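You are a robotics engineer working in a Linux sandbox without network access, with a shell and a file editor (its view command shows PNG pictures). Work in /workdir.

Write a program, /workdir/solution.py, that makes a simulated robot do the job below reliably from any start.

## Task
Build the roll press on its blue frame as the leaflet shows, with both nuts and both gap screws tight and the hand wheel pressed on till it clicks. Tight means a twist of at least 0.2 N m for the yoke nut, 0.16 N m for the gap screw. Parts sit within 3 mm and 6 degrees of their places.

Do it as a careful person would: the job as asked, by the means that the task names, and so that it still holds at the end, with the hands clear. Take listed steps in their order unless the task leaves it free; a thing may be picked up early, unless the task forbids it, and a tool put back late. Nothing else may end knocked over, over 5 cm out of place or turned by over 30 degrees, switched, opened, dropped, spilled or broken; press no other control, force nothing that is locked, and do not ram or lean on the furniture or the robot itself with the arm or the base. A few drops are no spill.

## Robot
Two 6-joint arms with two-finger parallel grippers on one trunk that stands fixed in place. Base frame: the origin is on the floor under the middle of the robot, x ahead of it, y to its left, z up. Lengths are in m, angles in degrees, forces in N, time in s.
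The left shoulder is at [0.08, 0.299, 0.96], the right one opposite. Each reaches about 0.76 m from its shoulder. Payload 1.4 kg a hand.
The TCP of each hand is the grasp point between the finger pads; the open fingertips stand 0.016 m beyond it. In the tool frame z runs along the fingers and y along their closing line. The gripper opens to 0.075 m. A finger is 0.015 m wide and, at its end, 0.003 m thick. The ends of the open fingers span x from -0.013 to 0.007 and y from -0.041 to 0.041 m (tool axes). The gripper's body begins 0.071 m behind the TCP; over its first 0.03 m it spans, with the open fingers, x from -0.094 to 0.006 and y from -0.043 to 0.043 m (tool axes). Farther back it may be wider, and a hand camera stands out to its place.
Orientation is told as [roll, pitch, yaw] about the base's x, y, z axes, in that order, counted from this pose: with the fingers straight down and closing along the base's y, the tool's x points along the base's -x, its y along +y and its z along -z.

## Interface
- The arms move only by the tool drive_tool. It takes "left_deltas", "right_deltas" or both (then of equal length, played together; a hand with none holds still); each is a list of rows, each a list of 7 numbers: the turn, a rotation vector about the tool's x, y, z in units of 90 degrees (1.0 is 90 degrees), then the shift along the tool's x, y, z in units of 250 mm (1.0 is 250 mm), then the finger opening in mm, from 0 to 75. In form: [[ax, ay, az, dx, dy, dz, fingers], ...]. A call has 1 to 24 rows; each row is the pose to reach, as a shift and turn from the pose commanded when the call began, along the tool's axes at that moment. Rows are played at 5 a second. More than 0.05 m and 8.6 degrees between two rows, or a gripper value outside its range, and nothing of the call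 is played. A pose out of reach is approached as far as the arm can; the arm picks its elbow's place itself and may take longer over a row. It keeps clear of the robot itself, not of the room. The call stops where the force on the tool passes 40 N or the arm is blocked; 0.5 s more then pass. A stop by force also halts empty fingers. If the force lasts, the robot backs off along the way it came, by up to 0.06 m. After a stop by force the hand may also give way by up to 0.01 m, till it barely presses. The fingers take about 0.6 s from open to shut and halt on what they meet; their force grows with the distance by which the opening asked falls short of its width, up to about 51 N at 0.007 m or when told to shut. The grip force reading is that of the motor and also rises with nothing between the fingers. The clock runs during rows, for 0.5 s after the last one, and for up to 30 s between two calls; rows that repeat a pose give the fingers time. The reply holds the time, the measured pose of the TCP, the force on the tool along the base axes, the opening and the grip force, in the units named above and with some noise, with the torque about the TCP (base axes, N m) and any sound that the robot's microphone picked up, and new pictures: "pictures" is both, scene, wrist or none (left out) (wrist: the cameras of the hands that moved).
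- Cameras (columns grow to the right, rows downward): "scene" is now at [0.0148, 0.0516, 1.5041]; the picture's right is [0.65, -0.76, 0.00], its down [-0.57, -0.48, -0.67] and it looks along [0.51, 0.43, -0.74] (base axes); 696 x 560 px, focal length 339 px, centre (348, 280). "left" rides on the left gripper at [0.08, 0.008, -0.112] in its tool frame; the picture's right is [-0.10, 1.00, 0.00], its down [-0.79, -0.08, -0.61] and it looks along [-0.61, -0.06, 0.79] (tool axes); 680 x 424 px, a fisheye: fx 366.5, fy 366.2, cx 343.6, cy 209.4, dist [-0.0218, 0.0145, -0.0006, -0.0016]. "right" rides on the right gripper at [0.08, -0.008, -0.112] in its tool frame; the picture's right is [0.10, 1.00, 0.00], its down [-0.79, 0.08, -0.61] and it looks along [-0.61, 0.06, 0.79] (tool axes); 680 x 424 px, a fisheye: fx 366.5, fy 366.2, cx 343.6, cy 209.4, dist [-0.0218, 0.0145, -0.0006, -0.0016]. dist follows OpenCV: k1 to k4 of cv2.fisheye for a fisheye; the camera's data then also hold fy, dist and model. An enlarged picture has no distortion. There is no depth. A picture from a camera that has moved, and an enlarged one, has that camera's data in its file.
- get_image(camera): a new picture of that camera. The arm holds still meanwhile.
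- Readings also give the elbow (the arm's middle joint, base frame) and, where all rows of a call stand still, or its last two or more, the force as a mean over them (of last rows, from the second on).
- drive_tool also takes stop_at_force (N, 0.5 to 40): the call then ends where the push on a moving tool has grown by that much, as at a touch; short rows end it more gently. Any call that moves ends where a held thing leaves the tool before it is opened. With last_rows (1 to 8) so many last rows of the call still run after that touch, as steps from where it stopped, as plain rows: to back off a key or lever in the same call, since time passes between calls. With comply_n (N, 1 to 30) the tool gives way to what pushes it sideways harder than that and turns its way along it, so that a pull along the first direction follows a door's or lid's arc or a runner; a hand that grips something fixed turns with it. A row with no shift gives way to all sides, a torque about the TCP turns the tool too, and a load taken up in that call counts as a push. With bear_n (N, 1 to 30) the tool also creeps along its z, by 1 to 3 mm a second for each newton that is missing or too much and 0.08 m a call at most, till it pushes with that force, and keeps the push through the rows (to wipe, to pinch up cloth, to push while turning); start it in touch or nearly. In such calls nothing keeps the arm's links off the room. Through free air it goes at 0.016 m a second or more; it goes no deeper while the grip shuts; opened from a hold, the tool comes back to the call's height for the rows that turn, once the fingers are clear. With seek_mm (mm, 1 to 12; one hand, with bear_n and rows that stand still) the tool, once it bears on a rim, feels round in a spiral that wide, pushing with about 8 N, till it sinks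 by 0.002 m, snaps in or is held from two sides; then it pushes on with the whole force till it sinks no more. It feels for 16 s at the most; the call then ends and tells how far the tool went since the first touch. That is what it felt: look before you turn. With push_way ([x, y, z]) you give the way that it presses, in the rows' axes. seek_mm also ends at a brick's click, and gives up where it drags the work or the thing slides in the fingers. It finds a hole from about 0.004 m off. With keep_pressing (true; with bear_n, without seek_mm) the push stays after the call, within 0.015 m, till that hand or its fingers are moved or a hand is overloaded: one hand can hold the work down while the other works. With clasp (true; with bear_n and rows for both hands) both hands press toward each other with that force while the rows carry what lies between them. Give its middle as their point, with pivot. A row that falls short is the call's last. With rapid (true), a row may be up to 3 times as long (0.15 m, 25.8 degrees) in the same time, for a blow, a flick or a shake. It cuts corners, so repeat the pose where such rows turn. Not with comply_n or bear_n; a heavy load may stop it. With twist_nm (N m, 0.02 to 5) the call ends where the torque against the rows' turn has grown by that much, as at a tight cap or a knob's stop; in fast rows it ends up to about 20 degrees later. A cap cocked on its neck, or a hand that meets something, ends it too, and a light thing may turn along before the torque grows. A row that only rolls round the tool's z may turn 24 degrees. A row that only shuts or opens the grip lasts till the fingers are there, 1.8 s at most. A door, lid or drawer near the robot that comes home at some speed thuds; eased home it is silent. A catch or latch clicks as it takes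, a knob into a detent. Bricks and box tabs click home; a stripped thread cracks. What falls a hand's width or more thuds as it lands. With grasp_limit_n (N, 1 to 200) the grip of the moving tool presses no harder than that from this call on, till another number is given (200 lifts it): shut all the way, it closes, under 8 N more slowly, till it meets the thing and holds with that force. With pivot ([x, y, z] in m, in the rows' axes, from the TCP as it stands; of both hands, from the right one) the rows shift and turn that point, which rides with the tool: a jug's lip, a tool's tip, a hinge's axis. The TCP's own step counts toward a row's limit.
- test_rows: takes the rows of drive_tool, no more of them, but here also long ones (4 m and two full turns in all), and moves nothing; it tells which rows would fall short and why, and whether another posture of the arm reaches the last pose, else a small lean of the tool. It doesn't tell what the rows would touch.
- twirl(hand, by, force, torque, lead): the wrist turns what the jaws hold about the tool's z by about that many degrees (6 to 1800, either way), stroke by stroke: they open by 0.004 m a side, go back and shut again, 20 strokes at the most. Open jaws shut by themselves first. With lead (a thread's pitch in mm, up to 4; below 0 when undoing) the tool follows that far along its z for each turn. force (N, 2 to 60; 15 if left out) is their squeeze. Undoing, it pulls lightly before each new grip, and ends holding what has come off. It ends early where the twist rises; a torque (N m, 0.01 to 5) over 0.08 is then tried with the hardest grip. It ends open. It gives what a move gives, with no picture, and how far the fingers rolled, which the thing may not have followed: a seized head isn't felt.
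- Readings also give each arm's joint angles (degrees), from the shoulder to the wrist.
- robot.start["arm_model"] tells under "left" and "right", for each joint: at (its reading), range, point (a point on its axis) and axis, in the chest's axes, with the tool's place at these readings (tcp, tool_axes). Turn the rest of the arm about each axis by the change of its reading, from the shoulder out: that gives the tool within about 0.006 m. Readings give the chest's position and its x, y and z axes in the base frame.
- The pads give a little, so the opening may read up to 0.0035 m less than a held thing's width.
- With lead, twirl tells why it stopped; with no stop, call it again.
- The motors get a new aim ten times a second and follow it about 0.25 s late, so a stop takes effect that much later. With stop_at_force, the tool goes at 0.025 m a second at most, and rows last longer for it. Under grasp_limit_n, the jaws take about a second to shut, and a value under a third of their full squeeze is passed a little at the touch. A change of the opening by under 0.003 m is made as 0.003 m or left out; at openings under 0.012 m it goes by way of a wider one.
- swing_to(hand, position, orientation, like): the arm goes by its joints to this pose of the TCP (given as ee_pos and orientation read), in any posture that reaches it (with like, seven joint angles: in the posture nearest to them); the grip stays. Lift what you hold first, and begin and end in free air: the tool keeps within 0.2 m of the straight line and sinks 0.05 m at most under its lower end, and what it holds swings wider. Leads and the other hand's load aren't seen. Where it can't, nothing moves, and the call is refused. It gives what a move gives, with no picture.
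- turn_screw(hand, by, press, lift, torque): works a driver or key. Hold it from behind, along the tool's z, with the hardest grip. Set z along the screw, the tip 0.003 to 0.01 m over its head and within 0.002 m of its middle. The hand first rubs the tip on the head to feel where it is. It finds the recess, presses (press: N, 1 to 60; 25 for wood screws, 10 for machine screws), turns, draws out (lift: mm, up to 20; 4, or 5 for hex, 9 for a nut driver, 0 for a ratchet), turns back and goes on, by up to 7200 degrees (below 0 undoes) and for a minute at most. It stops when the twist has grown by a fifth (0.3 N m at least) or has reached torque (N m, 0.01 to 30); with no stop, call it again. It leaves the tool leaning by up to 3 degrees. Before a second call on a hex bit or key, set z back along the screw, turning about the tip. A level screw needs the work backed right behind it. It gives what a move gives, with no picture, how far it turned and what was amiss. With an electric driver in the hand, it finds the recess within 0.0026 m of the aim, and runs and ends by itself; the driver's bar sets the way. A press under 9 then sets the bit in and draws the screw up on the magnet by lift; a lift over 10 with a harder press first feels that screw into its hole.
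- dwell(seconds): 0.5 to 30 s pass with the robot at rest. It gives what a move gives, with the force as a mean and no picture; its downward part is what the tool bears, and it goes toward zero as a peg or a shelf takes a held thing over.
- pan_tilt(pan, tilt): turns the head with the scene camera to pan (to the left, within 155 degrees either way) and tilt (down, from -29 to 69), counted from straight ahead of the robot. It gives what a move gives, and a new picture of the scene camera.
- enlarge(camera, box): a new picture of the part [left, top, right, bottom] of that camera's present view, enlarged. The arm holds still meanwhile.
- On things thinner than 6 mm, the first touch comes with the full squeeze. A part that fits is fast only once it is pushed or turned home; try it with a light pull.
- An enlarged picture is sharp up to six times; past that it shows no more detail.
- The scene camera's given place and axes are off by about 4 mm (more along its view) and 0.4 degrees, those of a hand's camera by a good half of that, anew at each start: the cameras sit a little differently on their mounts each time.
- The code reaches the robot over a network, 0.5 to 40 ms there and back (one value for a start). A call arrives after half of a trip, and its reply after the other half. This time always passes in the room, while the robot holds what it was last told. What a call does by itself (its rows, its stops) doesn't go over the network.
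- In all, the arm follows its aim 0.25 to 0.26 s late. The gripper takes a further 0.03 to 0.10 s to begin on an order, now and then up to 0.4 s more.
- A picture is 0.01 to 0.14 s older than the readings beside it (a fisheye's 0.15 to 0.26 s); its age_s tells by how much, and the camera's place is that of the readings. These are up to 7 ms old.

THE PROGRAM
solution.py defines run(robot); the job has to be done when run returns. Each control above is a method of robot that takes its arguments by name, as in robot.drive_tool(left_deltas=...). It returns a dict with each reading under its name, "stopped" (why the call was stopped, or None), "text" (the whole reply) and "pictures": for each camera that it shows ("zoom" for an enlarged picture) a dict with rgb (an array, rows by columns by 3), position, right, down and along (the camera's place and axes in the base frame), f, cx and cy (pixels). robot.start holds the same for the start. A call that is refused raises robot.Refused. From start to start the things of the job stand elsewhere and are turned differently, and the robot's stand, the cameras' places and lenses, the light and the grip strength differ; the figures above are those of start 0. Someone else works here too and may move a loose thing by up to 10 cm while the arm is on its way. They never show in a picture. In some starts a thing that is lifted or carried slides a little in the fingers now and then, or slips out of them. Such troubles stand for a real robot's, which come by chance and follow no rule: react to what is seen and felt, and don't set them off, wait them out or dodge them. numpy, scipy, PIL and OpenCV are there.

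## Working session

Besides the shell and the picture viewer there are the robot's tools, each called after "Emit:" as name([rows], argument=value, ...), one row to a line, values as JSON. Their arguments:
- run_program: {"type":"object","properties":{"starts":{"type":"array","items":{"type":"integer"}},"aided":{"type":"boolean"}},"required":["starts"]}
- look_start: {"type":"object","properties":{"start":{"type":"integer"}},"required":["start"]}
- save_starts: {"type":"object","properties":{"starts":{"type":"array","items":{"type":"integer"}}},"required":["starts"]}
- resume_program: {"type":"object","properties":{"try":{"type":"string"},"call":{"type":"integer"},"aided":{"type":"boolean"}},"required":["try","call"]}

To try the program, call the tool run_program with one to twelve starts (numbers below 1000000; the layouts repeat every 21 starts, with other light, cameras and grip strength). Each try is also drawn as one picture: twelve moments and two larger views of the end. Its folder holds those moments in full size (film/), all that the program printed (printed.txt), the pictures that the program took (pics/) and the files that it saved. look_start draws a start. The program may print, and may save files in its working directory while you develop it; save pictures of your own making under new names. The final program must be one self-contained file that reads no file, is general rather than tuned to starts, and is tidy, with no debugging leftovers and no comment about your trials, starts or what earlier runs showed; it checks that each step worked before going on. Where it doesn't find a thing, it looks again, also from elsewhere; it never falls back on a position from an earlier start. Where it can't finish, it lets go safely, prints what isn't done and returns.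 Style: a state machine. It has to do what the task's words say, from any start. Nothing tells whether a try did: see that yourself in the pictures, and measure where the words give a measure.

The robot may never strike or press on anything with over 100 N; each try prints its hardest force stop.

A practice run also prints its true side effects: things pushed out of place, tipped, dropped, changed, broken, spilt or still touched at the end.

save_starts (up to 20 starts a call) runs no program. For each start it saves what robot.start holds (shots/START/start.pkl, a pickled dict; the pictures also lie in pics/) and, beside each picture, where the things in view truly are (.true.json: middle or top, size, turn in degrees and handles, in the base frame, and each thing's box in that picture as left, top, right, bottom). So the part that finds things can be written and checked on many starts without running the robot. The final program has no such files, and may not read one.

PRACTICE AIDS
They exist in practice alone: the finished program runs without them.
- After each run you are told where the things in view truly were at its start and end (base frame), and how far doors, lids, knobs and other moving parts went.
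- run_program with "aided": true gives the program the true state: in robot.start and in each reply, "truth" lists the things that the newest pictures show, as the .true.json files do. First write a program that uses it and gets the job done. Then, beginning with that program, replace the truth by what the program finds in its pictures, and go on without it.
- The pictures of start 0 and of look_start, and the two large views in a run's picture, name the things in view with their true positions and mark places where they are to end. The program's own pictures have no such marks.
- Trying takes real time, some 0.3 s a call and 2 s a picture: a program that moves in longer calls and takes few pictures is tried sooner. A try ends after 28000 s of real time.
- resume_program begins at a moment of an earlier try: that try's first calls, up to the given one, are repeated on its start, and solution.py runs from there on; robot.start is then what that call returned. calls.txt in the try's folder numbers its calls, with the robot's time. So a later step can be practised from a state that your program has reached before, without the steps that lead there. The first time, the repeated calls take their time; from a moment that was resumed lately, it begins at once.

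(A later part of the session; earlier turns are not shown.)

```bash
cd /workdir; ls runs | tail -5; ls runs/036_start12 | head -80
```

```text
035_start110
035_start111
035_start112
035_start115
036_start12
c0863_choose.ck
c0863_pick.ck
c0887_carry.ck
c0889_lay_down.ck
c0901_choose.ck
c0901_pick.ck
c0912_carry.ck
c0926_insert.ck
c0941_put_back.ck
c0941_recover.ck
c0942_carry.ck
c0943_lay_down.ck
c0948_choose.ck
c0948_pick.ck
c0954_carry.ck
c0960_insert.ck
c0971_lower.ck
c0972_release.ck
c0978_inspect.ck
c0979_survey.ck
c0989_choose.ck
c0989_pick.ck
c1009_carry.ck
c1011_lay_down.ck
c1021_choose.ck
c1021_pick.ck
c1034_carry.ck
c1043_insert.ck
c1078_put_back.ck
c1078_recover.ck
c1079_carry.ck
c1081_lay_down.ck
c1089_choose.ck
c1089_pick.ck
c1096_carry.ck
c1106_insert.ck
c1141_put_back.ck
c1141_recover.ck
c1142_carry.ck
c1144_lay_down.ck
c1150_choose.ck
c1150_pick.ck
c1163_carry.ck
c1169_put_back.ck
c1169_recover.ck
c1170_carry.ck
c1172_lay_down.ck
c1180_choose.ck
c1180_pick.ck
c1188_carry.ck
c1198_insert.ck
c1229_put_back.ck
c1229_recover.ck
c1230_carry.ck
c1232_lay_down.ck
c1240_choose.ck
c1240_pick.ck
c1250_carry.ck
c1260_insert.ck
c1297_put_back.ck
c1297_recover.ck
c1298_carry.ck
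c1300_lay_down.ck
c1308_choose.ck
c1308_pick.ck
c1317_carry.ck
c1327_insert.ck
c1363_put_back.ck
c1363_recover.ck
c1364_carry.ck
c1366_lay_down.ck
c1374_choose.ck
c1374_finish.ck
calls.txt
film
film.png
k0870_feedtable.pkl
k0878_feedtable.pkl
k0895_feedtable.pkl
k0906_feedtable.pkl
```

```bash
cd /workdir; wc -l src/*; cat src/j_job.py
```

```text
    81 src/a_geom.py
   193 src/b_shape.py
   159 src/c_models.py
   255 src/d_vision.py
    83 src/e_arm.py
   122 src/e_parts.py
   303 src/f_arm.py
   224 src/g_find.py
   356 src/h_plan.py
   617 src/j_job.py
  2393 total
# ---------------------------------------------------------------- the job

PARKED = np.array([0, 10, 95, 60, 90, 0]) * DEG
PATIENCE = 8  # the setbacks at one step after which the job is given up
STANDOFF = 5 * MM  # how far before its guides a part is lined up
# Where its guides are tried if it does not go in at once: along the hand's reach and along its closing line.
FEELERS = np.array([(0, 0), (1.5, 0), (-1.5, 0), (0, 1), (0, -1), (3, 0), (-3, 0), (4.5, 0), (-4.5, 0)]) * MM
PITCH = 1.25 * MM
TIGHT = {NUT: 0.2, SCREW: 0.16}
DRAG = 0.1  # what the joints' friction adds to the reading of a twist


def tolerance(across, along, turn, line, axle=np.zeros(3)):
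    """Weights for a miss: so much across a line, so much along it, and so much of a turn count as 1.
    A turn about the axle matters little."""
    weights = np.zeros((6, 6))
    weights[:3, :3] = (np.eye(3) - np.outer(line, line)) / across + np.outer(line, line) / along
    weights[3:, 3:] = (np.eye(3) - 0.7 * np.outer(axle, axle)) / turn
    return weights


def carried_over(T, doubt):
    """A pose's covariance, given in some axes, in the axes of T as seen from those."""
    R = T[:3, :3].T
    A = np.block([[R, -R @ skew(T[:3, 3])], [np.zeros((3, 3)), R]])
    return A @ doubt @ A.T


def pushing(force):
    return np.r_[force, 0, 0, 0]


class Job:
    """A state machine: each state is a method that returns the next one. A step that fails raises Trouble."""

    def __init__(self, robot):
        self.robot = robot
        self.hands, self.arms = [Arm(robot, hand) for hand in SIDE], []  # all arms, and those that reach the frame
        self.seats = press_seats()  # the ones that are still empty
        self.pan = robot.start["head pan, tilt"][0]
        self.bench = self.wide = self.busy = self.move = self.winding = None
        self.height = None  # how far the nut or screw that is on its thread has still to go
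        self.troubles, self.failed, self.searched = [], [], False

    def run(self, state):
        while state and len(self.troubles) < PATIENCE + 3:
            checkpoint(self, state)  # DEV
            try:
                state = state()
            except (Trouble, self.robot.Refused) as trouble:
                note("TROUBLE", trouble)  # DEV
                self.troubles.append(str(trouble))
                state = self.recover
        if self.seats:
            print(f"Stopped: {self.troubles[-1]}. Not done: {', '.join(seat.name for seat in self.seats)}.")
        else:
            print("The roll press is built.")

    def recover(self):
        """Get the hand free, then go on from what is seen."""
        arm, move = self.busy, self.move
        if move:
            self.failed.append((move.arm, move.grip))
        if arm and arm.load:
            return self.put_back
        if arm and arm.opening < arm.width - 2 * MM:
            arm.grip(arm.width + 6 * MM)
        if len(self.troubles) >= PATIENCE:
            return self.finish
        if self.bench is None:
            return self.begin
        if self.height is not None:
            return self.reach_knob
        return self.inspect if move and self.over_seat(move.arm) else self.survey

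    def finish(self):
        self.park()

    # ---- moving about

    def parked(self, arm):
        return PARKED + JOINT[0] * (-SIDE[arm.hand] * self.pan - 80) * DEG

    def travel(self, arm, goal):
        """Take an arm, with what it holds, to a tool pose or to joint angles; the other arm makes room first."""
        if self.busy not in (None, arm):
            self.park()
        self.busy = arm
        for _ in range(3):
            arm.anchor()
            arm.follow(passage(arm, arm.solve(goal)[0] if goal.ndim == 2 else goal, self.bench.solids()))
            if not arm.stopped:
                return
        raise Trouble("the arm is held up on its way")

    def park(self):
        if self.busy is not None:
            self.travel(self.busy, self.parked(self.busy))
            self.busy = None

    def blockers(self, arm=None, without=None):
        """What may hide things from a camera."""
        things = [(shape, T, 0.5 * MM) for shape, T in self.bench.visible(without)]
        return things + ([(hand_shape(arm.hand, arm.width, False), arm.tool(), 1.5 * MM)] if arm else [])

    def least_share(self, kind):
        """How much of a part's outline a picture must confirm; less after each setback."""
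        return max(0.3, kind.sure - 0.05 * len(self.troubles))

    # ---- getting to know the bench

    def begin(self):
        """Swing the arms out of the view and find the frame."""
        for arm in self.hands:
            arm.swing(self.parked(arm))
        for turn in (0, 45, -45, 90, -90):
            self.wide = View(self.robot.pan_tilt(pan=float(np.clip(self.pan + turn, -150, 150)), tilt=54)["pictures"]["scene"])
            frame = find_frame(self.robot, self.wide)
            if frame is not None:
                break
        else:
            raise Trouble("the blue frame is not to be seen")
        self.bench = Bench(inv(turned(frame, self.wide.told[:3, 3], np.cross(frame[:3, 2], EZ))))
        self.wide.T = inv(frame) @ self.wide.told
        for arm in self.hands:
            arm.stand(self.bench.base)
        note("frame", frame[:3, 3], heading(frame) / DEG)  # DEV
        return self.survey

    def close_up(self, points):
        return enlarged(self.robot, self.wide, points)

    def take_stock(self, views, close_up, arm=None):
        """List the loose parts from these pictures; one that they do not show stays where it was last seen."""
        kinds, known, self.bench.parts = [seat.kind for seat in self.seats], self.bench.parts, []
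        blockers = self.blockers(arm)
        found = detect(views, kinds, blockers)
        for part in [p for p in found if p.certain()] + known + found:
            places = sum(LOOKS[kind] is LOOKS[part.kind] for kind in kinds)
            if sum(LOOKS[p.kind] is LOOKS[part.kind] for p in self.bench.parts) < places and not any(map(part.overlaps, self.bench.parts)):
                self.bench.add(part)
        rolls = [part for part in self.bench.parts if part.kind in ROLLS]
        ends = [measure_roll(roll, close_up, blockers) if roll in found else float(roll.kind is UPPER_ROLL) for roll in rolls]
        for roll, end in zip(rolls, ends):
            roll.kind = UPPER_ROLL if LOWER_ROLL not in kinds or end > (np.mean(ends) if len(ends) > 1 else 0.3) else LOWER_ROLL
        note("stock", len(self.bench.parts), "of", len(kinds), np.array(ends), [(p.kind.name[:6], np.round(p.middle()[:2] / MM).astype(int).tolist(), round(float(p.merit), 2)) + (() if p.stand or p.T[2, 2] > 0.9 else (p.T[2, :3].round(1).tolist(),)) for p in self.bench.parts if p in found and not any(norm(p.middle() - k.middle()) < 0.012 for k in known)])  # DEV

    def survey(self):
        """Look over the whole bench with the head camera."""
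        self.park()
        size = np.diff(BENCH_AREA, axis=0)[0] / (2, 4)
        middles = [np.r_[BENCH_AREA[0] + size * (i + 0.5, j + 0.5), 0] for i in range(2) for j in range(4)]
        views = [self.close_up(around(middle, size / 2 + 0.02, (0, 0.04))) for middle in middles]
        keep_views(views)  # DEV
        self.take_stock(list(filter(None, views)), self.close_up)
        self.searched = False
        return self.choose if self.arms else self.calibrate

    def calibrate(self):
        """Each arm that reaches the frame looks at it from several sides."""
        useful = []
        for arm in self.hands:
            views = [(0.06 * EZ, 0, 5, 0.38), (0.06 * EZ, 35, 5, 0.32), (0.06 * EZ, -35, 5, 0.32), (0.08 * EZ, 0, 40, 0.3)]
            if norm(apply(arm.base, shoulder(arm.hand))[:2]) > 0.7:
                continue
            fits = 0
            for target, *how in views:
                T = vantage(arm, target, self.bench.solids(), *how)
                if T is not None:
                    self.travel(arm, T)
                    search = (0.08, 0.03, 0.02, 0.02)[fits]
                    view = arm.look(around(np.zeros(3), 0.1 + search, (0, 0.12)))
                    fits += arm.locate(view, FRAME, np.eye(4), np.zeros((6, 6)), self.blockers(arm)[1:], search, 0.4).share >= 0.4
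            if fits < 2:
                raise Trouble("a hand camera does not find the frame")
            useful.append(arm)
        if not useful:
            raise Trouble("the frame is out of reach")
        note("calibrated", [(a.hand, a.state[BASE] / MM, a.state[OFFSETS] / DEG) for a in useful])  # DEV
        self.arms = useful
        return self.choose

    def search(self):
        """Look for missing parts with the hand cameras, first where the last part was handled or the head sees least."""
        self.searched = True
        near = self.move.part.middle() if self.move else apply(self.bench.base, shoulder(self.arms[0].hand))
        spots = [np.array([x, y, 0]) for x in (-0.17, 0.1) for y in (-0.42, -0.17, 0.1, 0.35)]
        for spot in sorted(spots, key=lambda spot: norm((spot - near)[:2])):
            arm = min(self.arms, key=lambda a: norm(apply(a.base, shoulder(a.hand)) - spot))
            T = vantage(arm, spot, self.bench.solids(), 0, -35, 0.33)
            if T is not None and len(self.bench.parts) < len(self.seats):
                self.travel(arm, T)
                view = arm.look()
                keep_views([view])  # DEV
                self.take_stock([view], arm.look, arm)
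        return self.choose

    # ---- taking a part

    def choose(self):
        """Plan the next move."""
        if not self.seats or len(self.troubles) >= PATIENCE:
            return self.finish
        if len(self.bench.parts) < len(self.seats) and not self.searched:
            return self.search
        seat, self.move = self.seats[0], None
        parts = [part for part in self.bench.parts if part.kind is seat.kind]
        if not parts:
            raise Trouble(f"no {seat.kind.name} is to be seen")
        self.move = move = best_move(self.arms, parts, seat, self.bench, self.failed)
        if move is None:
            raise Trouble(f"no arm can bring the {seat.name} to its place")
        note("plan", seat.name, move.seat.name[:5], move.note, (move.part.T @ move.take)[:3, 2], (move.seat.T @ move.give)[:3, 2], move.release / MM)  # DEV
        return self.pick

    def sight_part(self, search):
        """Fit the part that is to be taken in a new picture; tells how far it lies from where it was thought to."""
        move = self.move
        arm, part, kind, before = move.arm, move.part, move.part.kind, move.part.T
        view = arm.look(around(part.middle(), 0.8 * kind.shape.size + search, (-0.02, 0.02)))
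        blockers, least = self.blockers(arm, part), self.least_share(kind)
        fit = arm.locate(view, kind.shape, before, kind.doubt(before, 3, 3, 0.7 if part.stand else 0.2), blockers, search, least, kind.guesses)
        note("part", kind.name, round(fit.share, 2), pose_step(before, fit.T) / UNITS)  # DEV
        if fit.share < least:
            self.bench.parts.remove(part)
            raise Trouble(f"the {kind.name} is not where it was seen")
        if kind is LOWER_ROLL and (long_end(view, fit.T, blockers) or 0) > 0.5:
            self.bench.parts = [p for p in self.bench.parts if p.kind not in ROLLS]
            self.bench.add(Part(UPPER_ROLL, before, part.stand))
            raise Trouble("the roll under the hand is the upper one")
        part.T, grasp = kind.levelled(before, fit.T), before @ move.take
        move.take = kind.own_turn(part.T[:3, :3].T @ before[:3, :3]) @ move.take
        step = pose_step(grasp, part.T @ move.take)
        return norm(step[:3]) + 0.04 * norm(step[3:])

    def pick(self):
        move = self.move
        arm, part = move.arm, move.part
        hover = hover_over(part.kind) * EZ
        arm.opening = move.grip.wide
        self.travel(arm, shifted(part.T @ move.take, hover))
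        if self.sight_part(15 * MM) > 15 * MM:
            self.troubles.append(f"the {part.kind.name} does not stay in its place")
            return self.choose
        above = shifted(part.T @ move.take, hover)
        if norm((above - arm.tool())[:2, 3]) > 4 * MM:
            arm.go(above)
        arm.go(part.T @ move.take)
        if self.sight_part(4 * MM) > 8 * MM:
            self.troubles.append(f"the {part.kind.name} does not stay in its place")
            arm.go(shifted(arm.tool(), hover))
            return self.choose
        T = part.T @ move.take
        if arm.settle(T, T[:3, 3], tolerance(1.5 * MM, 1.5 * MM, 2 * DEG, EZ), 10) > 1.6:
            raise Trouble(f"the fingers do not get round the {part.kind.name}")
        arm.grip(0)
        note("width", arm.width / MM, move.grip.width / MM)  # DEV
        if abs(arm.width + 0.5 * MM - move.grip.width) > 3 * MM:
            raise Trouble(f"the grip on the {part.kind.name} failed")
        self.bench.parts.remove(part)
        arm.take(part.kind, step_pose(move.take, pose_step(T, arm.tool()) * (1, 0, 1, 0, 1, 0)))
        arm.go(shifted(arm.tool(), hover))
        return self.carry

    # ---- bringing it

    def tool_for(self, rise):
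        """The tool's pose that brings the held part to its seat, so far short of it."""
        move, hold = self.move, self.move.arm.hold()
        return move.seat.at(rise) @ move.seat.kind.own_turn(move.give[:3, :3] @ hold[:3, :3].T) @ hold

    def rise(self):
        return self.move.seat.rise(self.move.arm.held())

    def over_seat(self, arm):
        move = self.move
        return move.seat in self.seats and norm((move.seat.T @ move.give - arm.tool())[:2, 3]) < 40 * MM

    def sight_press(self, arm, seat, part, search):
        """Fit the frame in a new picture, around the seat that is being filled; `part` is the pose of what fills it."""
        yoked = all(other.kind is not YOKE for other in self.seats)
        for reach in (search, search + 12 * MM):
            others = [b for b in self.blockers(arm)[1:] if not (yoked and b[0] is YOKE.shape)] + [(seat.kind.shape, part, 2 * MM)]
            view = arm.look(around(apply(seat.at(seat.entry), seat.kind.shape.middle), 0.07, (-0.07, 0.03)))
            fit = arm.locate(view, YOKED if yoked else FRAME, np.eye(4), np.zeros((6, 6)), others, reach, 0.3)
            if fit.share >= 0.3:
                return view
            note("  poor frame", fit.share)  # DEV
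        raise Trouble("the hand camera does not find the frame")

    def sight_frame(self, search=3 * MM):
        self.sight_press(self.move.arm, self.move.seat, self.move.arm.held(), search)

    def sight_held(self):
        """Fit the held part in a close picture, if need be as one that has slid or turned; tells whether it is seen."""
        arm, kind = self.move.arm, self.move.seat.kind
< truncated lines 308-321 >
....move.arm, self.move.seat
        self.travel(arm, self.tool_for(seat.approach))
        if seat not in self.seats:
            return self.lay_down
        self.sight_frame(10 * MM)
        if not self.sight_held():
            raise Trouble(f"the {seat.name} is not seen in the fingers")
        slide = pose_step(seat.T @ self.move.give, self.tool_for(0))
        if norm(slide[:3]) > 5 * MM or norm(slide[3:]) > 6 * DEG:
            move = revised_move(self.move, self.bench)
            note("revised", slide / UNITS, move and move.release / MM)  # DEV
            if move is None:
                raise Trouble(f"the {seat.name} has slid in the fingers")
            self.move = move
        narrow = seat.approach > seat.entry + 25 * MM and seat.kind is TABLE
        weights = tolerance((0.8 if narrow else 1.5) * MM, 5 * MM, 2 * DEG, seat.way, seat.T[:3, :3] @ seat.kind.spin[3:])
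        arm.settle(self.tool_for(seat.approach), seat.tip(seat.approach), weights, 6 if narrow else 3)
        return self.insert

    def put_back(self):
        """Take a part that cannot be put in as it is held back to the bench."""
        arm = self.move.arm
        if self.over_seat(arm):
            arm.go(shifted(arm.tool(), min(0, self.rise() - self.move.seat.approach) * self.move.seat.way), free=False)
        self.move = best_set_down(self.move, self.bench)
        return self.carry

    def lay_down(self):
        move = self.move
        arm, seat = move.arm, move.seat
        self.sight_held()
        arm.go(self.tool_for(8 * MM))
        arm.settle(self.tool_for(6 * MM), seat.tip(6 * MM), tolerance(3 * MM, 2 * MM, 2 * DEG, EZ), 3)
        self.advance(-2 * MM, 1.5)
        T = arm.held()
        arm.unload()
        arm.grip(move.grip.wide)
        self.bench.add(Part(seat.kind, shifted(seat.T, (apply(T, seat.kind.shape.middle) - apply(seat.T, seat.kind.shape.middle)) * (1, 1, 0)),
                            move.part.stand if seat.T is move.part.T else None))
        arm.go(shifted(arm.tool(), seat.approach * EZ))
        return self.choose

    # ---- putting it in

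    def lead(self):
        """The way of the held part as it advances. Downward it goes by the shoulder joint alone: friction then
        holds the other joints where they are."""
        arm, way = self.move.arm, self.move.seat.way
        return arm.slopes(arm.angles(), arm.held()[:3, 3])[:3, 1] if way[2] < 0 else way

    def advance(self, rise, push=None):
        """Move the held part in or out, up to this rise; with a push, it may meet something."""
        arm, way = self.move.arm, self.move.seat.way
        options = {} if push is None else dict(push=pushing(push * way), free=False)
        if way[2] < 0:
            arm.follow([arm.angles() + JOINT[1] * (self.rise() - rise) / (self.lead() @ way)], **options)
        else:
            arm.go(shifted(arm.tool(), (self.rise() - rise) * way), 3 * MM, **options)

    def align(self, shift):
        """Creep to where an advance leads the part into its guides, until a picture confirms the place."""
        arm, seat = self.move.arm, self.move.seat
        lever = {YOKE: 70, LOWER_ROLL: 40, UPPER_ROLL: 40, WHEEL: 27}.get(seat.kind, 20)
        for looks_left in (3, 2, 1, 0):
            if self.rise() < seat.entry + 2 * MM:
                self.advance(seat.entry + STANDOFF)
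            arm.anchor()
            self.sight_frame()
            line = unit(self.lead())
            start = shift - STANDOFF * line / (line @ seat.way)
            T, point = shifted(self.tool_for(seat.entry), start), seat.tip(seat.entry) + start
            weights = tolerance(0.7 * MM, 3 * MM, 0.7 / lever, line, seat.T[:3, :3] @ seat.kind.spin[3:])
            if norm(weights @ arm.miss(T, point)) < 1:
                return
            miss = arm.settle(T, point, weights, 6)
        if miss > 2.5:
            raise Trouble(f"the {seat.name} cannot be lined up")

    def depth(self):
        """How far the held part is in its guides, allowing for the bending of the arm under its push."""
        arm, seat = self.move.arm, self.move.seat
        push = max(0.0, -(arm.force + arm.weight * EZ) @ seat.way)
        return seat.entry - self.rise() - push * (seat.way @ arm.slopes(arm.angles())[:3]) ** 2 @ (2 / RIGIDITY)

    def dive(self):
        """Lead the part into its guides; tells whether it went in."""
        seat = self.move.seat
        if seat.kind in THREADED or seat.kind is WHEEL:
            self.advance(seat.entry - 7 * MM, 2.5)
            self.sight_frame()
            note("dive", offset(self), (seat.entry - self.rise()) / MM, self.move.arm.force)  # DEV
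            return self.rise() < seat.entry - (3 if seat.kind is WHEEL else 1.3) * MM
        for push in (0, 2.5, 5):
            self.advance(seat.entry - 7 * MM, push)
            note("dive", offset(self), self.depth() / MM, self.move.arm.force)  # DEV
            if self.depth() > min(4 * MM, max(2.5 * MM, seat.entry - self.move.release)):
                return True
        return False

    def insert(self):
        arm, seat = self.move.arm, self.move.seat
        arm.go(self.tool_for(seat.entry + STANDOFF + 2 * MM))
        far = unit(np.cross(seat.way, arm.tool()[:3, 1]))
        for tries, (along, aside) in enumerate(FEELERS):
            if tries % 3 == 1:
                self.advance(seat.entry + STANDOFF)
                self.sight_held()
            self.align(along * far + aside * np.cross(far, seat.way))
            if self.dive():
                return self.start_thread if seat.kind in THREADED else self.press_on if seat.kind is WHEEL else self.lower
        raise Trouble(f"the {seat.name} does not go in")

    def lower(self):
        move = self.move
        if self.rise() > move.release:
            move.arm.go(self.tool_for(move.release - 1 * MM), stride=6 * MM, free=False)
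        note("lowered", offset(self), move.release / MM, move.arm.force)  # DEV
        return self.release

    def press_on(self):
        """Slide the wheel along its shaft, then push harder and harder until it clicks."""
        arm, seat = self.move.arm, self.move.seat
        arm.heard = ""
        for push in (3, 8, 20, 26, 32, 37):
            force = push * seat.way
            route = np.vstack([arm.angles(), arm.line(self.tool_for(max(0.0, self.rise() - 12 * MM)), 5 * MM)])
            aims = arm.leading(route, np.r_[force, np.cross((arm.held() - arm.tool())[:3, 3], force)])[2]
            arm.send(aims + aims[-1:] * 3)
            note("push", push, offset(self), arm.force, arm.width / MM)  # DEV
            if "snap" in arm.heard or "click" in arm.heard:
                arm.send([arm.resting(arm.angles())] * 3)
                return self.release
        raise Trouble("the hand wheel does not click")

    def release(self):
        move = self.move
        arm, seat = move.arm, move.seat
        T = self.tool_for(seat.approach)
        arm.unload()
        arm.grip(move.grip.loose)
        if seat.kind is TABLE:
            arm.go(shifted(arm.tool(), 14 * MM * EZ), free=False)
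            arm.grip(40 * MM)
        arm.go(T)
        return self.complete if seat.kind is WHEEL else self.inspect

    def sight_seat(self, arm, seat):
        """How far short of its seat the part stands in a new picture; None if it is not seen there."""
        kind = seat.kind
        view = self.sight_press(arm, seat, seat.T, 3 * MM)
        info = np.linalg.inv(np.linalg.inv(spread((0.5, 0.5, 1.5), 1)) + np.outer(kind.spin, kind.spin) * (8 * DEG) ** 2)
        fits = [search_pose(kind.shape, seat.at(rise), info, view, self.blockers(arm), 0, kind.spins)
                for rise in np.arange(0, seat.entry + 4 * MM, 3 * MM)]
        fit = max(fits, key=lambda f: f.merit + 0.08 * (seat.rise(f.T) < 2.5 * MM))
        note("check", seat.name, round(fit.share, 2), pose_step(seat.T, fit.T) / UNITS, round(fits[0].merit, 2), round(max(f.merit for f in fits[2:]), 2))  # DEV
        return seat.rise(fit.T) if fit.share > 0.3 else None

    def inspect(self):
        """See that the part is in its seat, if need be from other sides. One that is stuck is taken anew."""
        arm, seat = self.move.arm, self.move.seat
        rises = []
        for turn in (None, 25, -25):
            T = arm.tool() if turn is None else vantage(arm, apply(seat.T, seat.kind.shape.middle), self.bench.solids(), turn, 5, 0.27)
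            if T is not None:
                if turn is not None:
                    self.travel(arm, T)
                rises += [rise for rise in [self.sight_seat(arm, seat)] if rise is not None]
            if rises and seat.kind in THREADED:
                self.height = rises[-1]
                return self.reach_knob
            if rises and rises[-1] < 2.5 * MM and seat.kind is not WHEEL:
                return self.complete
        self.troubles.append(f"the {seat.name} is not in its place")
        if not rises:
            return self.survey
        self.bench.parts.append(Part(seat.kind, seat.at(np.median(rises))))
        return self.choose

    def complete(self):
        seat = self.seats.pop(0)
        self.bench.press.append((seat.kind.shape, seat.T))
        self.move = self.winding = self.height = None
        self.troubles, self.failed = [], []
        return self.choose

    # ---- turning nuts and screws

    def start_thread(self):
        """The first stroke, made with the grip that brought the part."""
        move = self.move
        arm, seat, route = move.arm, move.seat, []
        for turn in np.arange(7, 131, 7) * DEG:
            T = turned(arm.tool(), seat.T[:3, 3], -turn * EZ)
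            q, room = arm.solve(T)
            if room < 0 or turn > FIRST_STROKE and (room < 8 * DEG or gap(hand_shape(arm.hand, move.grip.wide), T, self.bench.solids()) < 3 * MM):
                break
            route.append(q)
        note("first stroke", 7 * len(route))  # DEV
        self.height = self.rise()
        arm.follow(route or [arm.angles()], pushing(3 * seat.way), False)
        arm.unload()
        arm.grip(move.grip.wide)
        arm.go(shifted(arm.tool(), 25 * MM * EZ))
        return self.reach_knob

    def sight_knob(self):
        """Measure how far the nut or screw has still to go."""
        arm, seat = self.winding.arm, self.winding.seat
        kind, T = seat.kind, seat.at(self.height)
        self.sight_press(arm, seat, T, 4 * MM)
        view = arm.look(around(T[:3, 3], 0.02, (-0.005, kind.shape.high[2] + 0.005)), 70)
        fit = search_pose(kind.shape, T, spread((0.7, 0.7, 2), (0.3, 0.3, 10)), view, self.blockers(arm), 3 * MM, kind.spins)
        note("knob", round(fit.share, 2), pose_step(seat.T, fit.T) / UNITS)  # DEV
        if fit.share > 0.3:
            self.height = max(0.0, seat.rise(fit.T))

    def reach_knob(self):
        seat = self.seats[0]
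        w = self.winding = best_winding(self.arms, seat, self.bench.solids())
        note("winding", w.arm.hand, w.grip.T[:3, 2], w.low / DEG, w.high / DEG)  # DEV
        w.arm.opening = w.grip.wide
        self.bench.press.append((seat.kind.shape, seat.at(self.height)))
        try:
            self.travel(w.arm, w.tool(w.low, self.height + 25 * MM))
        finally:
            self.bench.press.pop()
        self.sight_knob()
        w.arm.go(w.tool(w.low, self.height))
        return self.wind

    def twist(self):
        """The torque with which the hand turns the part."""
        arm = self.winding.arm
        return (arm.torque + np.cross((arm.tool() - self.winding.seat.T)[:3, 3], arm.force))[2]

    def stroke(self):
        """A quick stroke with a light grip, which slides once the part is down."""
        w = self.winding
        arm, apart, light = w.arm, w.grip.width + 10 * MM, w.grip.width - 4.5 * MM
        back, forth = (arm.leading(w.arc(*ends, self.height, 15 * DEG))[2] for ends in ((w.low, w.high), (w.high, w.low)))
        aims = [arm.resting(arm.angles()), *back, back[-1], arm.resting(arm.solve(w.tool(w.high, self.height))[0]), *forth]
        arm.send(aims, openings=[apart] * (len(back) + 2) + [light] * (len(forth) + 1), rapid=True)
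        if arm.stopped:
            raise Trouble(f"the hand is held up at the {w.seat.name}")
        if arm.width < light + 1.2 * MM:
            self.height = self.move = None
            raise Trouble(f"the {w.seat.name} is not on its thread")
        self.height = max(0.0, self.height - PITCH * (w.high - w.low) / (2 * np.pi))
        T = w.seat.at(self.height) @ pose(R=rot(w.low * EZ))
        miss = apply(inv(T), apply(T @ w.grip.T @ inv(arm.tool()), (T @ w.grip.T)[:3, 3])) - w.grip.T[:3, 3]
        note("stroke", miss / MM, w.bias / MM, arm.force, round(self.twist(), 2), arm.width / MM)  # DEV
        w.bias = np.clip(w.bias + 0.5 * miss * (1, 0, 1), -8 * MM, 8 * MM)

    def let_go(self):
        w = self.winding
        w.arm.send([w.arm.resting(w.arm.angles())] * 3, openings=[w.grip.width + 10 * MM] * 3)
        self.sight_knob()

    def wind(self):
        before = self.height
        for _ in range(6):
            self.stroke()
            firm = self.twist() > DRAG + 0.05
            if firm and self.height < 2 * MM:
                break
        self.let_go()
        if self.height < 1.5 * MM and (firm or before < 1.5 * MM):
            return self.tighten
        if before - self.height < 0.2 * MM and (firm or before > 2.5 * MM):
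            if self.height < 2.5 * MM:
                return self.tighten
            raise Trouble(f"the {self.winding.seat.name} does not go down")
        return self.wind

    def tighten(self):
        """Small steps with the hardest grip, until the twist is well past the one asked for."""
        w = self.winding
        arm, seat = w.arm, w.seat
        w.bias = np.zeros(3)
        bearing = min(w.high, (w.low + w.high) / 2 + 20 * DEG)
        arm.follow(w.arc(w.low, bearing, self.height, 8 * DEG)[1:])
        self.sight_knob()
        T = w.tool(bearing, self.height)
        arm.settle(T, T[:3, 3], tolerance(1.5 * MM, 1 * MM, 2 * DEG, EZ), 6)
        arm.grip(0)
        route = np.array([arm.solve(turned(arm.tool(), seat.T[:3, 3], -turn * DEG * EZ))[0] for turn in np.arange(0, 42, 1.5)])
        twists = [0.0]
        for aim in arm.leading(route)[2]:
            arm.send([aim] * 2)
            twists.append(self.twist() - DRAG)
            if min(twists[-2:]) > TIGHT[seat.kind] + 0.07 or arm.stopped:
                break
        note("twists", np.array(twists))  # DEV
        arm.send([arm.resting(arm.angles())] * 2)
        self.let_go()
        arm.go(shifted(arm.tool(), 25 * MM * EZ))
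        if sorted(twists)[-2] < TIGHT[seat.kind] + (0.02 if self.troubles else 0.07):
            raise Trouble(f"the {seat.name} is not tight")
        if self.height > 3 * MM:
            raise Trouble(f"the {seat.name} binds before it is down")
        return self.complete


def run(robot):
    if develop(robot):  # DEV
        return  # DEV
    job = Job(robot)
    job.run(job.begin)
```

```bash
cd /workdir; sed -n 300,325p src/j_job.py; cat w/n.sh; w/n.sh 036_start12 'TROUBLE|plan|dive|check|lowered|held|stock|revised|width' 170 | head -90
```

```text
            view = arm.look(np.vstack([apply(shifted(T, margin * e), kind.shape.cloud) for e in (EZ, -EZ, EY, -EY, EX, -EX)]), 70)
            info = np.linalg.inv(carried_over(grip, np.linalg.inv(doubt)) + np.outer(kind.spin, kind.spin) * (8 * DEG) ** 2)
            fit = search_pose(kind.shape, T, info, view, self.blockers(arm), margin + MM, kind.guesses + guesses)
            note("held", round(fit.share, 2), pose_step(T, fit.T) / UNITS)  # DEV
            if fit.share >= self.least_share(kind):
                arm.load.seen = inv(view.T) @ fit.T
                return True
        return False

    def carry(self):
        arm, seat = self.move.arm, self.move.seat
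        self.travel(arm, self.tool_for(seat.approach))
        if seat not in self.seats:
            return self.lay_down
        self.sight_frame(10 * MM)
        if not self.sight_held():
            raise Trouble(f"the {seat.name} is not seen in the fingers")
        slide = pose_step(seat.T @ self.move.give, self.tool_for(0))
        if norm(slide[:3]) > 5 * MM or norm(slide[3:]) > 6 * DEG:
            move = revised_move(self.move, self.bench)
            note("revised", slide / UNITS, move and move.release / MM)  # DEV
            if move is None:
                raise Trouble(f"the {seat.name} has slid in the fingers")
            self.move = move
        narrow = seat.approach > seat.entry + 25 * MM and seat.kind is TABLE
        weights = tolerance((0.8 if narrow else 1.5) * MM, 5 * MM, 2 * DEG, seat.way, seat.T[:3, :3] @ seat.kind.spin[3:])
#!/bin/bash
# n.sh RUN regex [width]
for d in /workdir/runs/$1*; do echo "## ${d##*/}"; grep -E "$2" $d/notes.txt | sed -E 's/ +/ /g; s/\[ /[/g; s/ \]/]/g' | cut -c1-${3:-140}; done
## 036_start12
[863 0s] plan rear feed table spare (15.0, [('r', 28), ('l', 216)], 36) [0.51 -0.39 -0.77] [0.64 0. -0.77] 0.0
[886 1601s] width 53.4 54.0
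[895 1613s] held 0.84 [2.08 -0.09 -0.7 0.06 -1.08 0.32]
[901 1622s] plan rear feed table rear (9.4, [('l', 216)], 27) [0.78 0. -0.63] [0.78 0. -0.63] 6.429
[911 1645s] width 52.6 54.0
[925 1660s] held 0.65 [0.84 0.59 -0.15 -0.04 -0.2 0.07]
[941 1672s] TROUBLE the hand camera does not find the frame
[944 1680s] held 0.78 [1.78 -0.14 -0.5 -0.12 -1.19 -0.11]
[948 1687s] plan rear feed table rear (9.4, [('l', 215)], 30) [0.77 0. -0.64] [0.77 0. -0.64] 4.286
[953 1693s] width 53.0 54.0
[958 1701s] held 0.53 [0.85 0.02 -0.08 -0.31 -0.2 0.41]
[968 1711s] dive [0.77 -0. 7.14 0.33 -0.12 0.09] 2.463 [-2.1 0.99 -1.2]
[969 1712s] dive [1.11 -0.11 4.75 0.27 -0.16 0.24] 4.337 [1.1 -0.6 0.1]
[972 1714s] lowered [1.43 -1.13 5.11 -0.15 -0.48 0.2] 4.286 [1.81 -2.19 0.3]
[979 1720s] check rear feed table 0.0 [0. 0. 0. 0. 0. 0.] 0.0 0.0
[989 1729s] stock 3 of 3 [] [('feed t', [79, 2], 0.76)]
[989 1729s] plan rear feed table spare (17.8, [('r', 32), ('l', 215)], 32) [0.79 0.36 -0.5] [0.87 0. -0.5] 0.0
[1008 1755s] width 53.4 54.0
[1017 1770s] held 0.82 [-1.28 -0.03 -0.43 -0.08 0.84 -0.08]
[1021 1776s] plan rear feed table rear (9.4, [('l', 215)], 30) [0.77 0. -0.64] [0.77 0. -0.64] 4.286
[1033 1800s] width 53.0 54.0
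[1037 1807s] held 0.85 [0.77 0.61 -0.08 0.09 -0.17 -0.11]
[1078 1851s] TROUBLE the rear feed table cannot be lined up
[1082 1860s] held 0.84 [0.54 0.08 0.43 0.13 1.69 -0.01]
[1089 1869s] plan rear feed table rear (10.9, [('l', 216)], 32) [0.78 0. -0.63] [0.78 0. -0.63] 6.429
[1095 1877s] width 52.6 54.0
[1100 1885s] held 0.78 [-0.58 0.86 -0.43 0.44 0.65 -0.13]
[1141 1929s] TROUBLE the rear feed table cannot be lined up
[1145 1938s] held 0.8 [0.97 0.08 0. 0.06 -0.2 -0.19]
[1150 1945s] plan rear feed table rear (10.9, [('l', 215)], 32) [0.77 0. -0.64] [0.77 0. -0.64] 4.286
[1162 1960s] width 52.6 54.0
[1168 1969s] held 0.0 [0. 0. 0. 0. 0. 0.]
[1169 1969s] held 0.32 [-11.56 -0.82 9.51 -1.92 17.14 -0.64]
[1169 1969s] revised [2.8 -0.31 1.88 -1.73 -17.42 1.] None
[1169 1969s] TROUBLE the rear feed table has slid in the fingers
[1173 1978s] held 0.19 [-0.31 -1.17 0.66 -0.15 0.05 0.06]
[1174 1978s] held 0.43 [8.02 -0.19 -6.86 0.76 -10.12 0.87]
[1180 1987s] plan rear feed table rear (12.4, [('l', 216)], 32) [0.78 -0. -0.63] [0.78 0. -0.63] 6.429
[1187 1996s] width 52.6 54.0
[1195 2007s] held 0.74 [-0.43 0.34 0.75 -0.04 0.31 0.02]
[1229 2043s] TROUBLE the rear feed table cannot be lined up
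[1233 2051s] held 0.84 [1.6 0.09 -0.09 -0.05 -0.65 -0.31]
[1240 2061s] plan rear feed table rear (12.5, [('l', 215)], 32) [0.77 0. -0.64] [0.77 0. -0.64] 4.286
[1249 2072s] width 52.6 54.0
[1254 2080s] held 0.72 [0.12 0.71 -0.3 0.03 -0.08 0.01]
[1297 2130s] TROUBLE the rear feed table cannot be lined up
[1301 2138s] held 0.73 [-1.29 -0.24 1.39 0.11 2.91 0.14]
[1308 2148s] plan rear feed table rear (13.9, [('l', 216)], 32) [0.78 0. -0.63] [0.78 0. -0.63] 6.429
[1316 2157s] width 52.6 54.0
[1321 2166s] held 0.88 [-0.28 0.97 -0.44 0.59 -0.24 -0.1]
[1363 2210s] TROUBLE the rear feed table cannot be lined up
[1367 2218s] held 0.66 [-1.25 0.03 1.39 0.07 3.58 -0.1]
```

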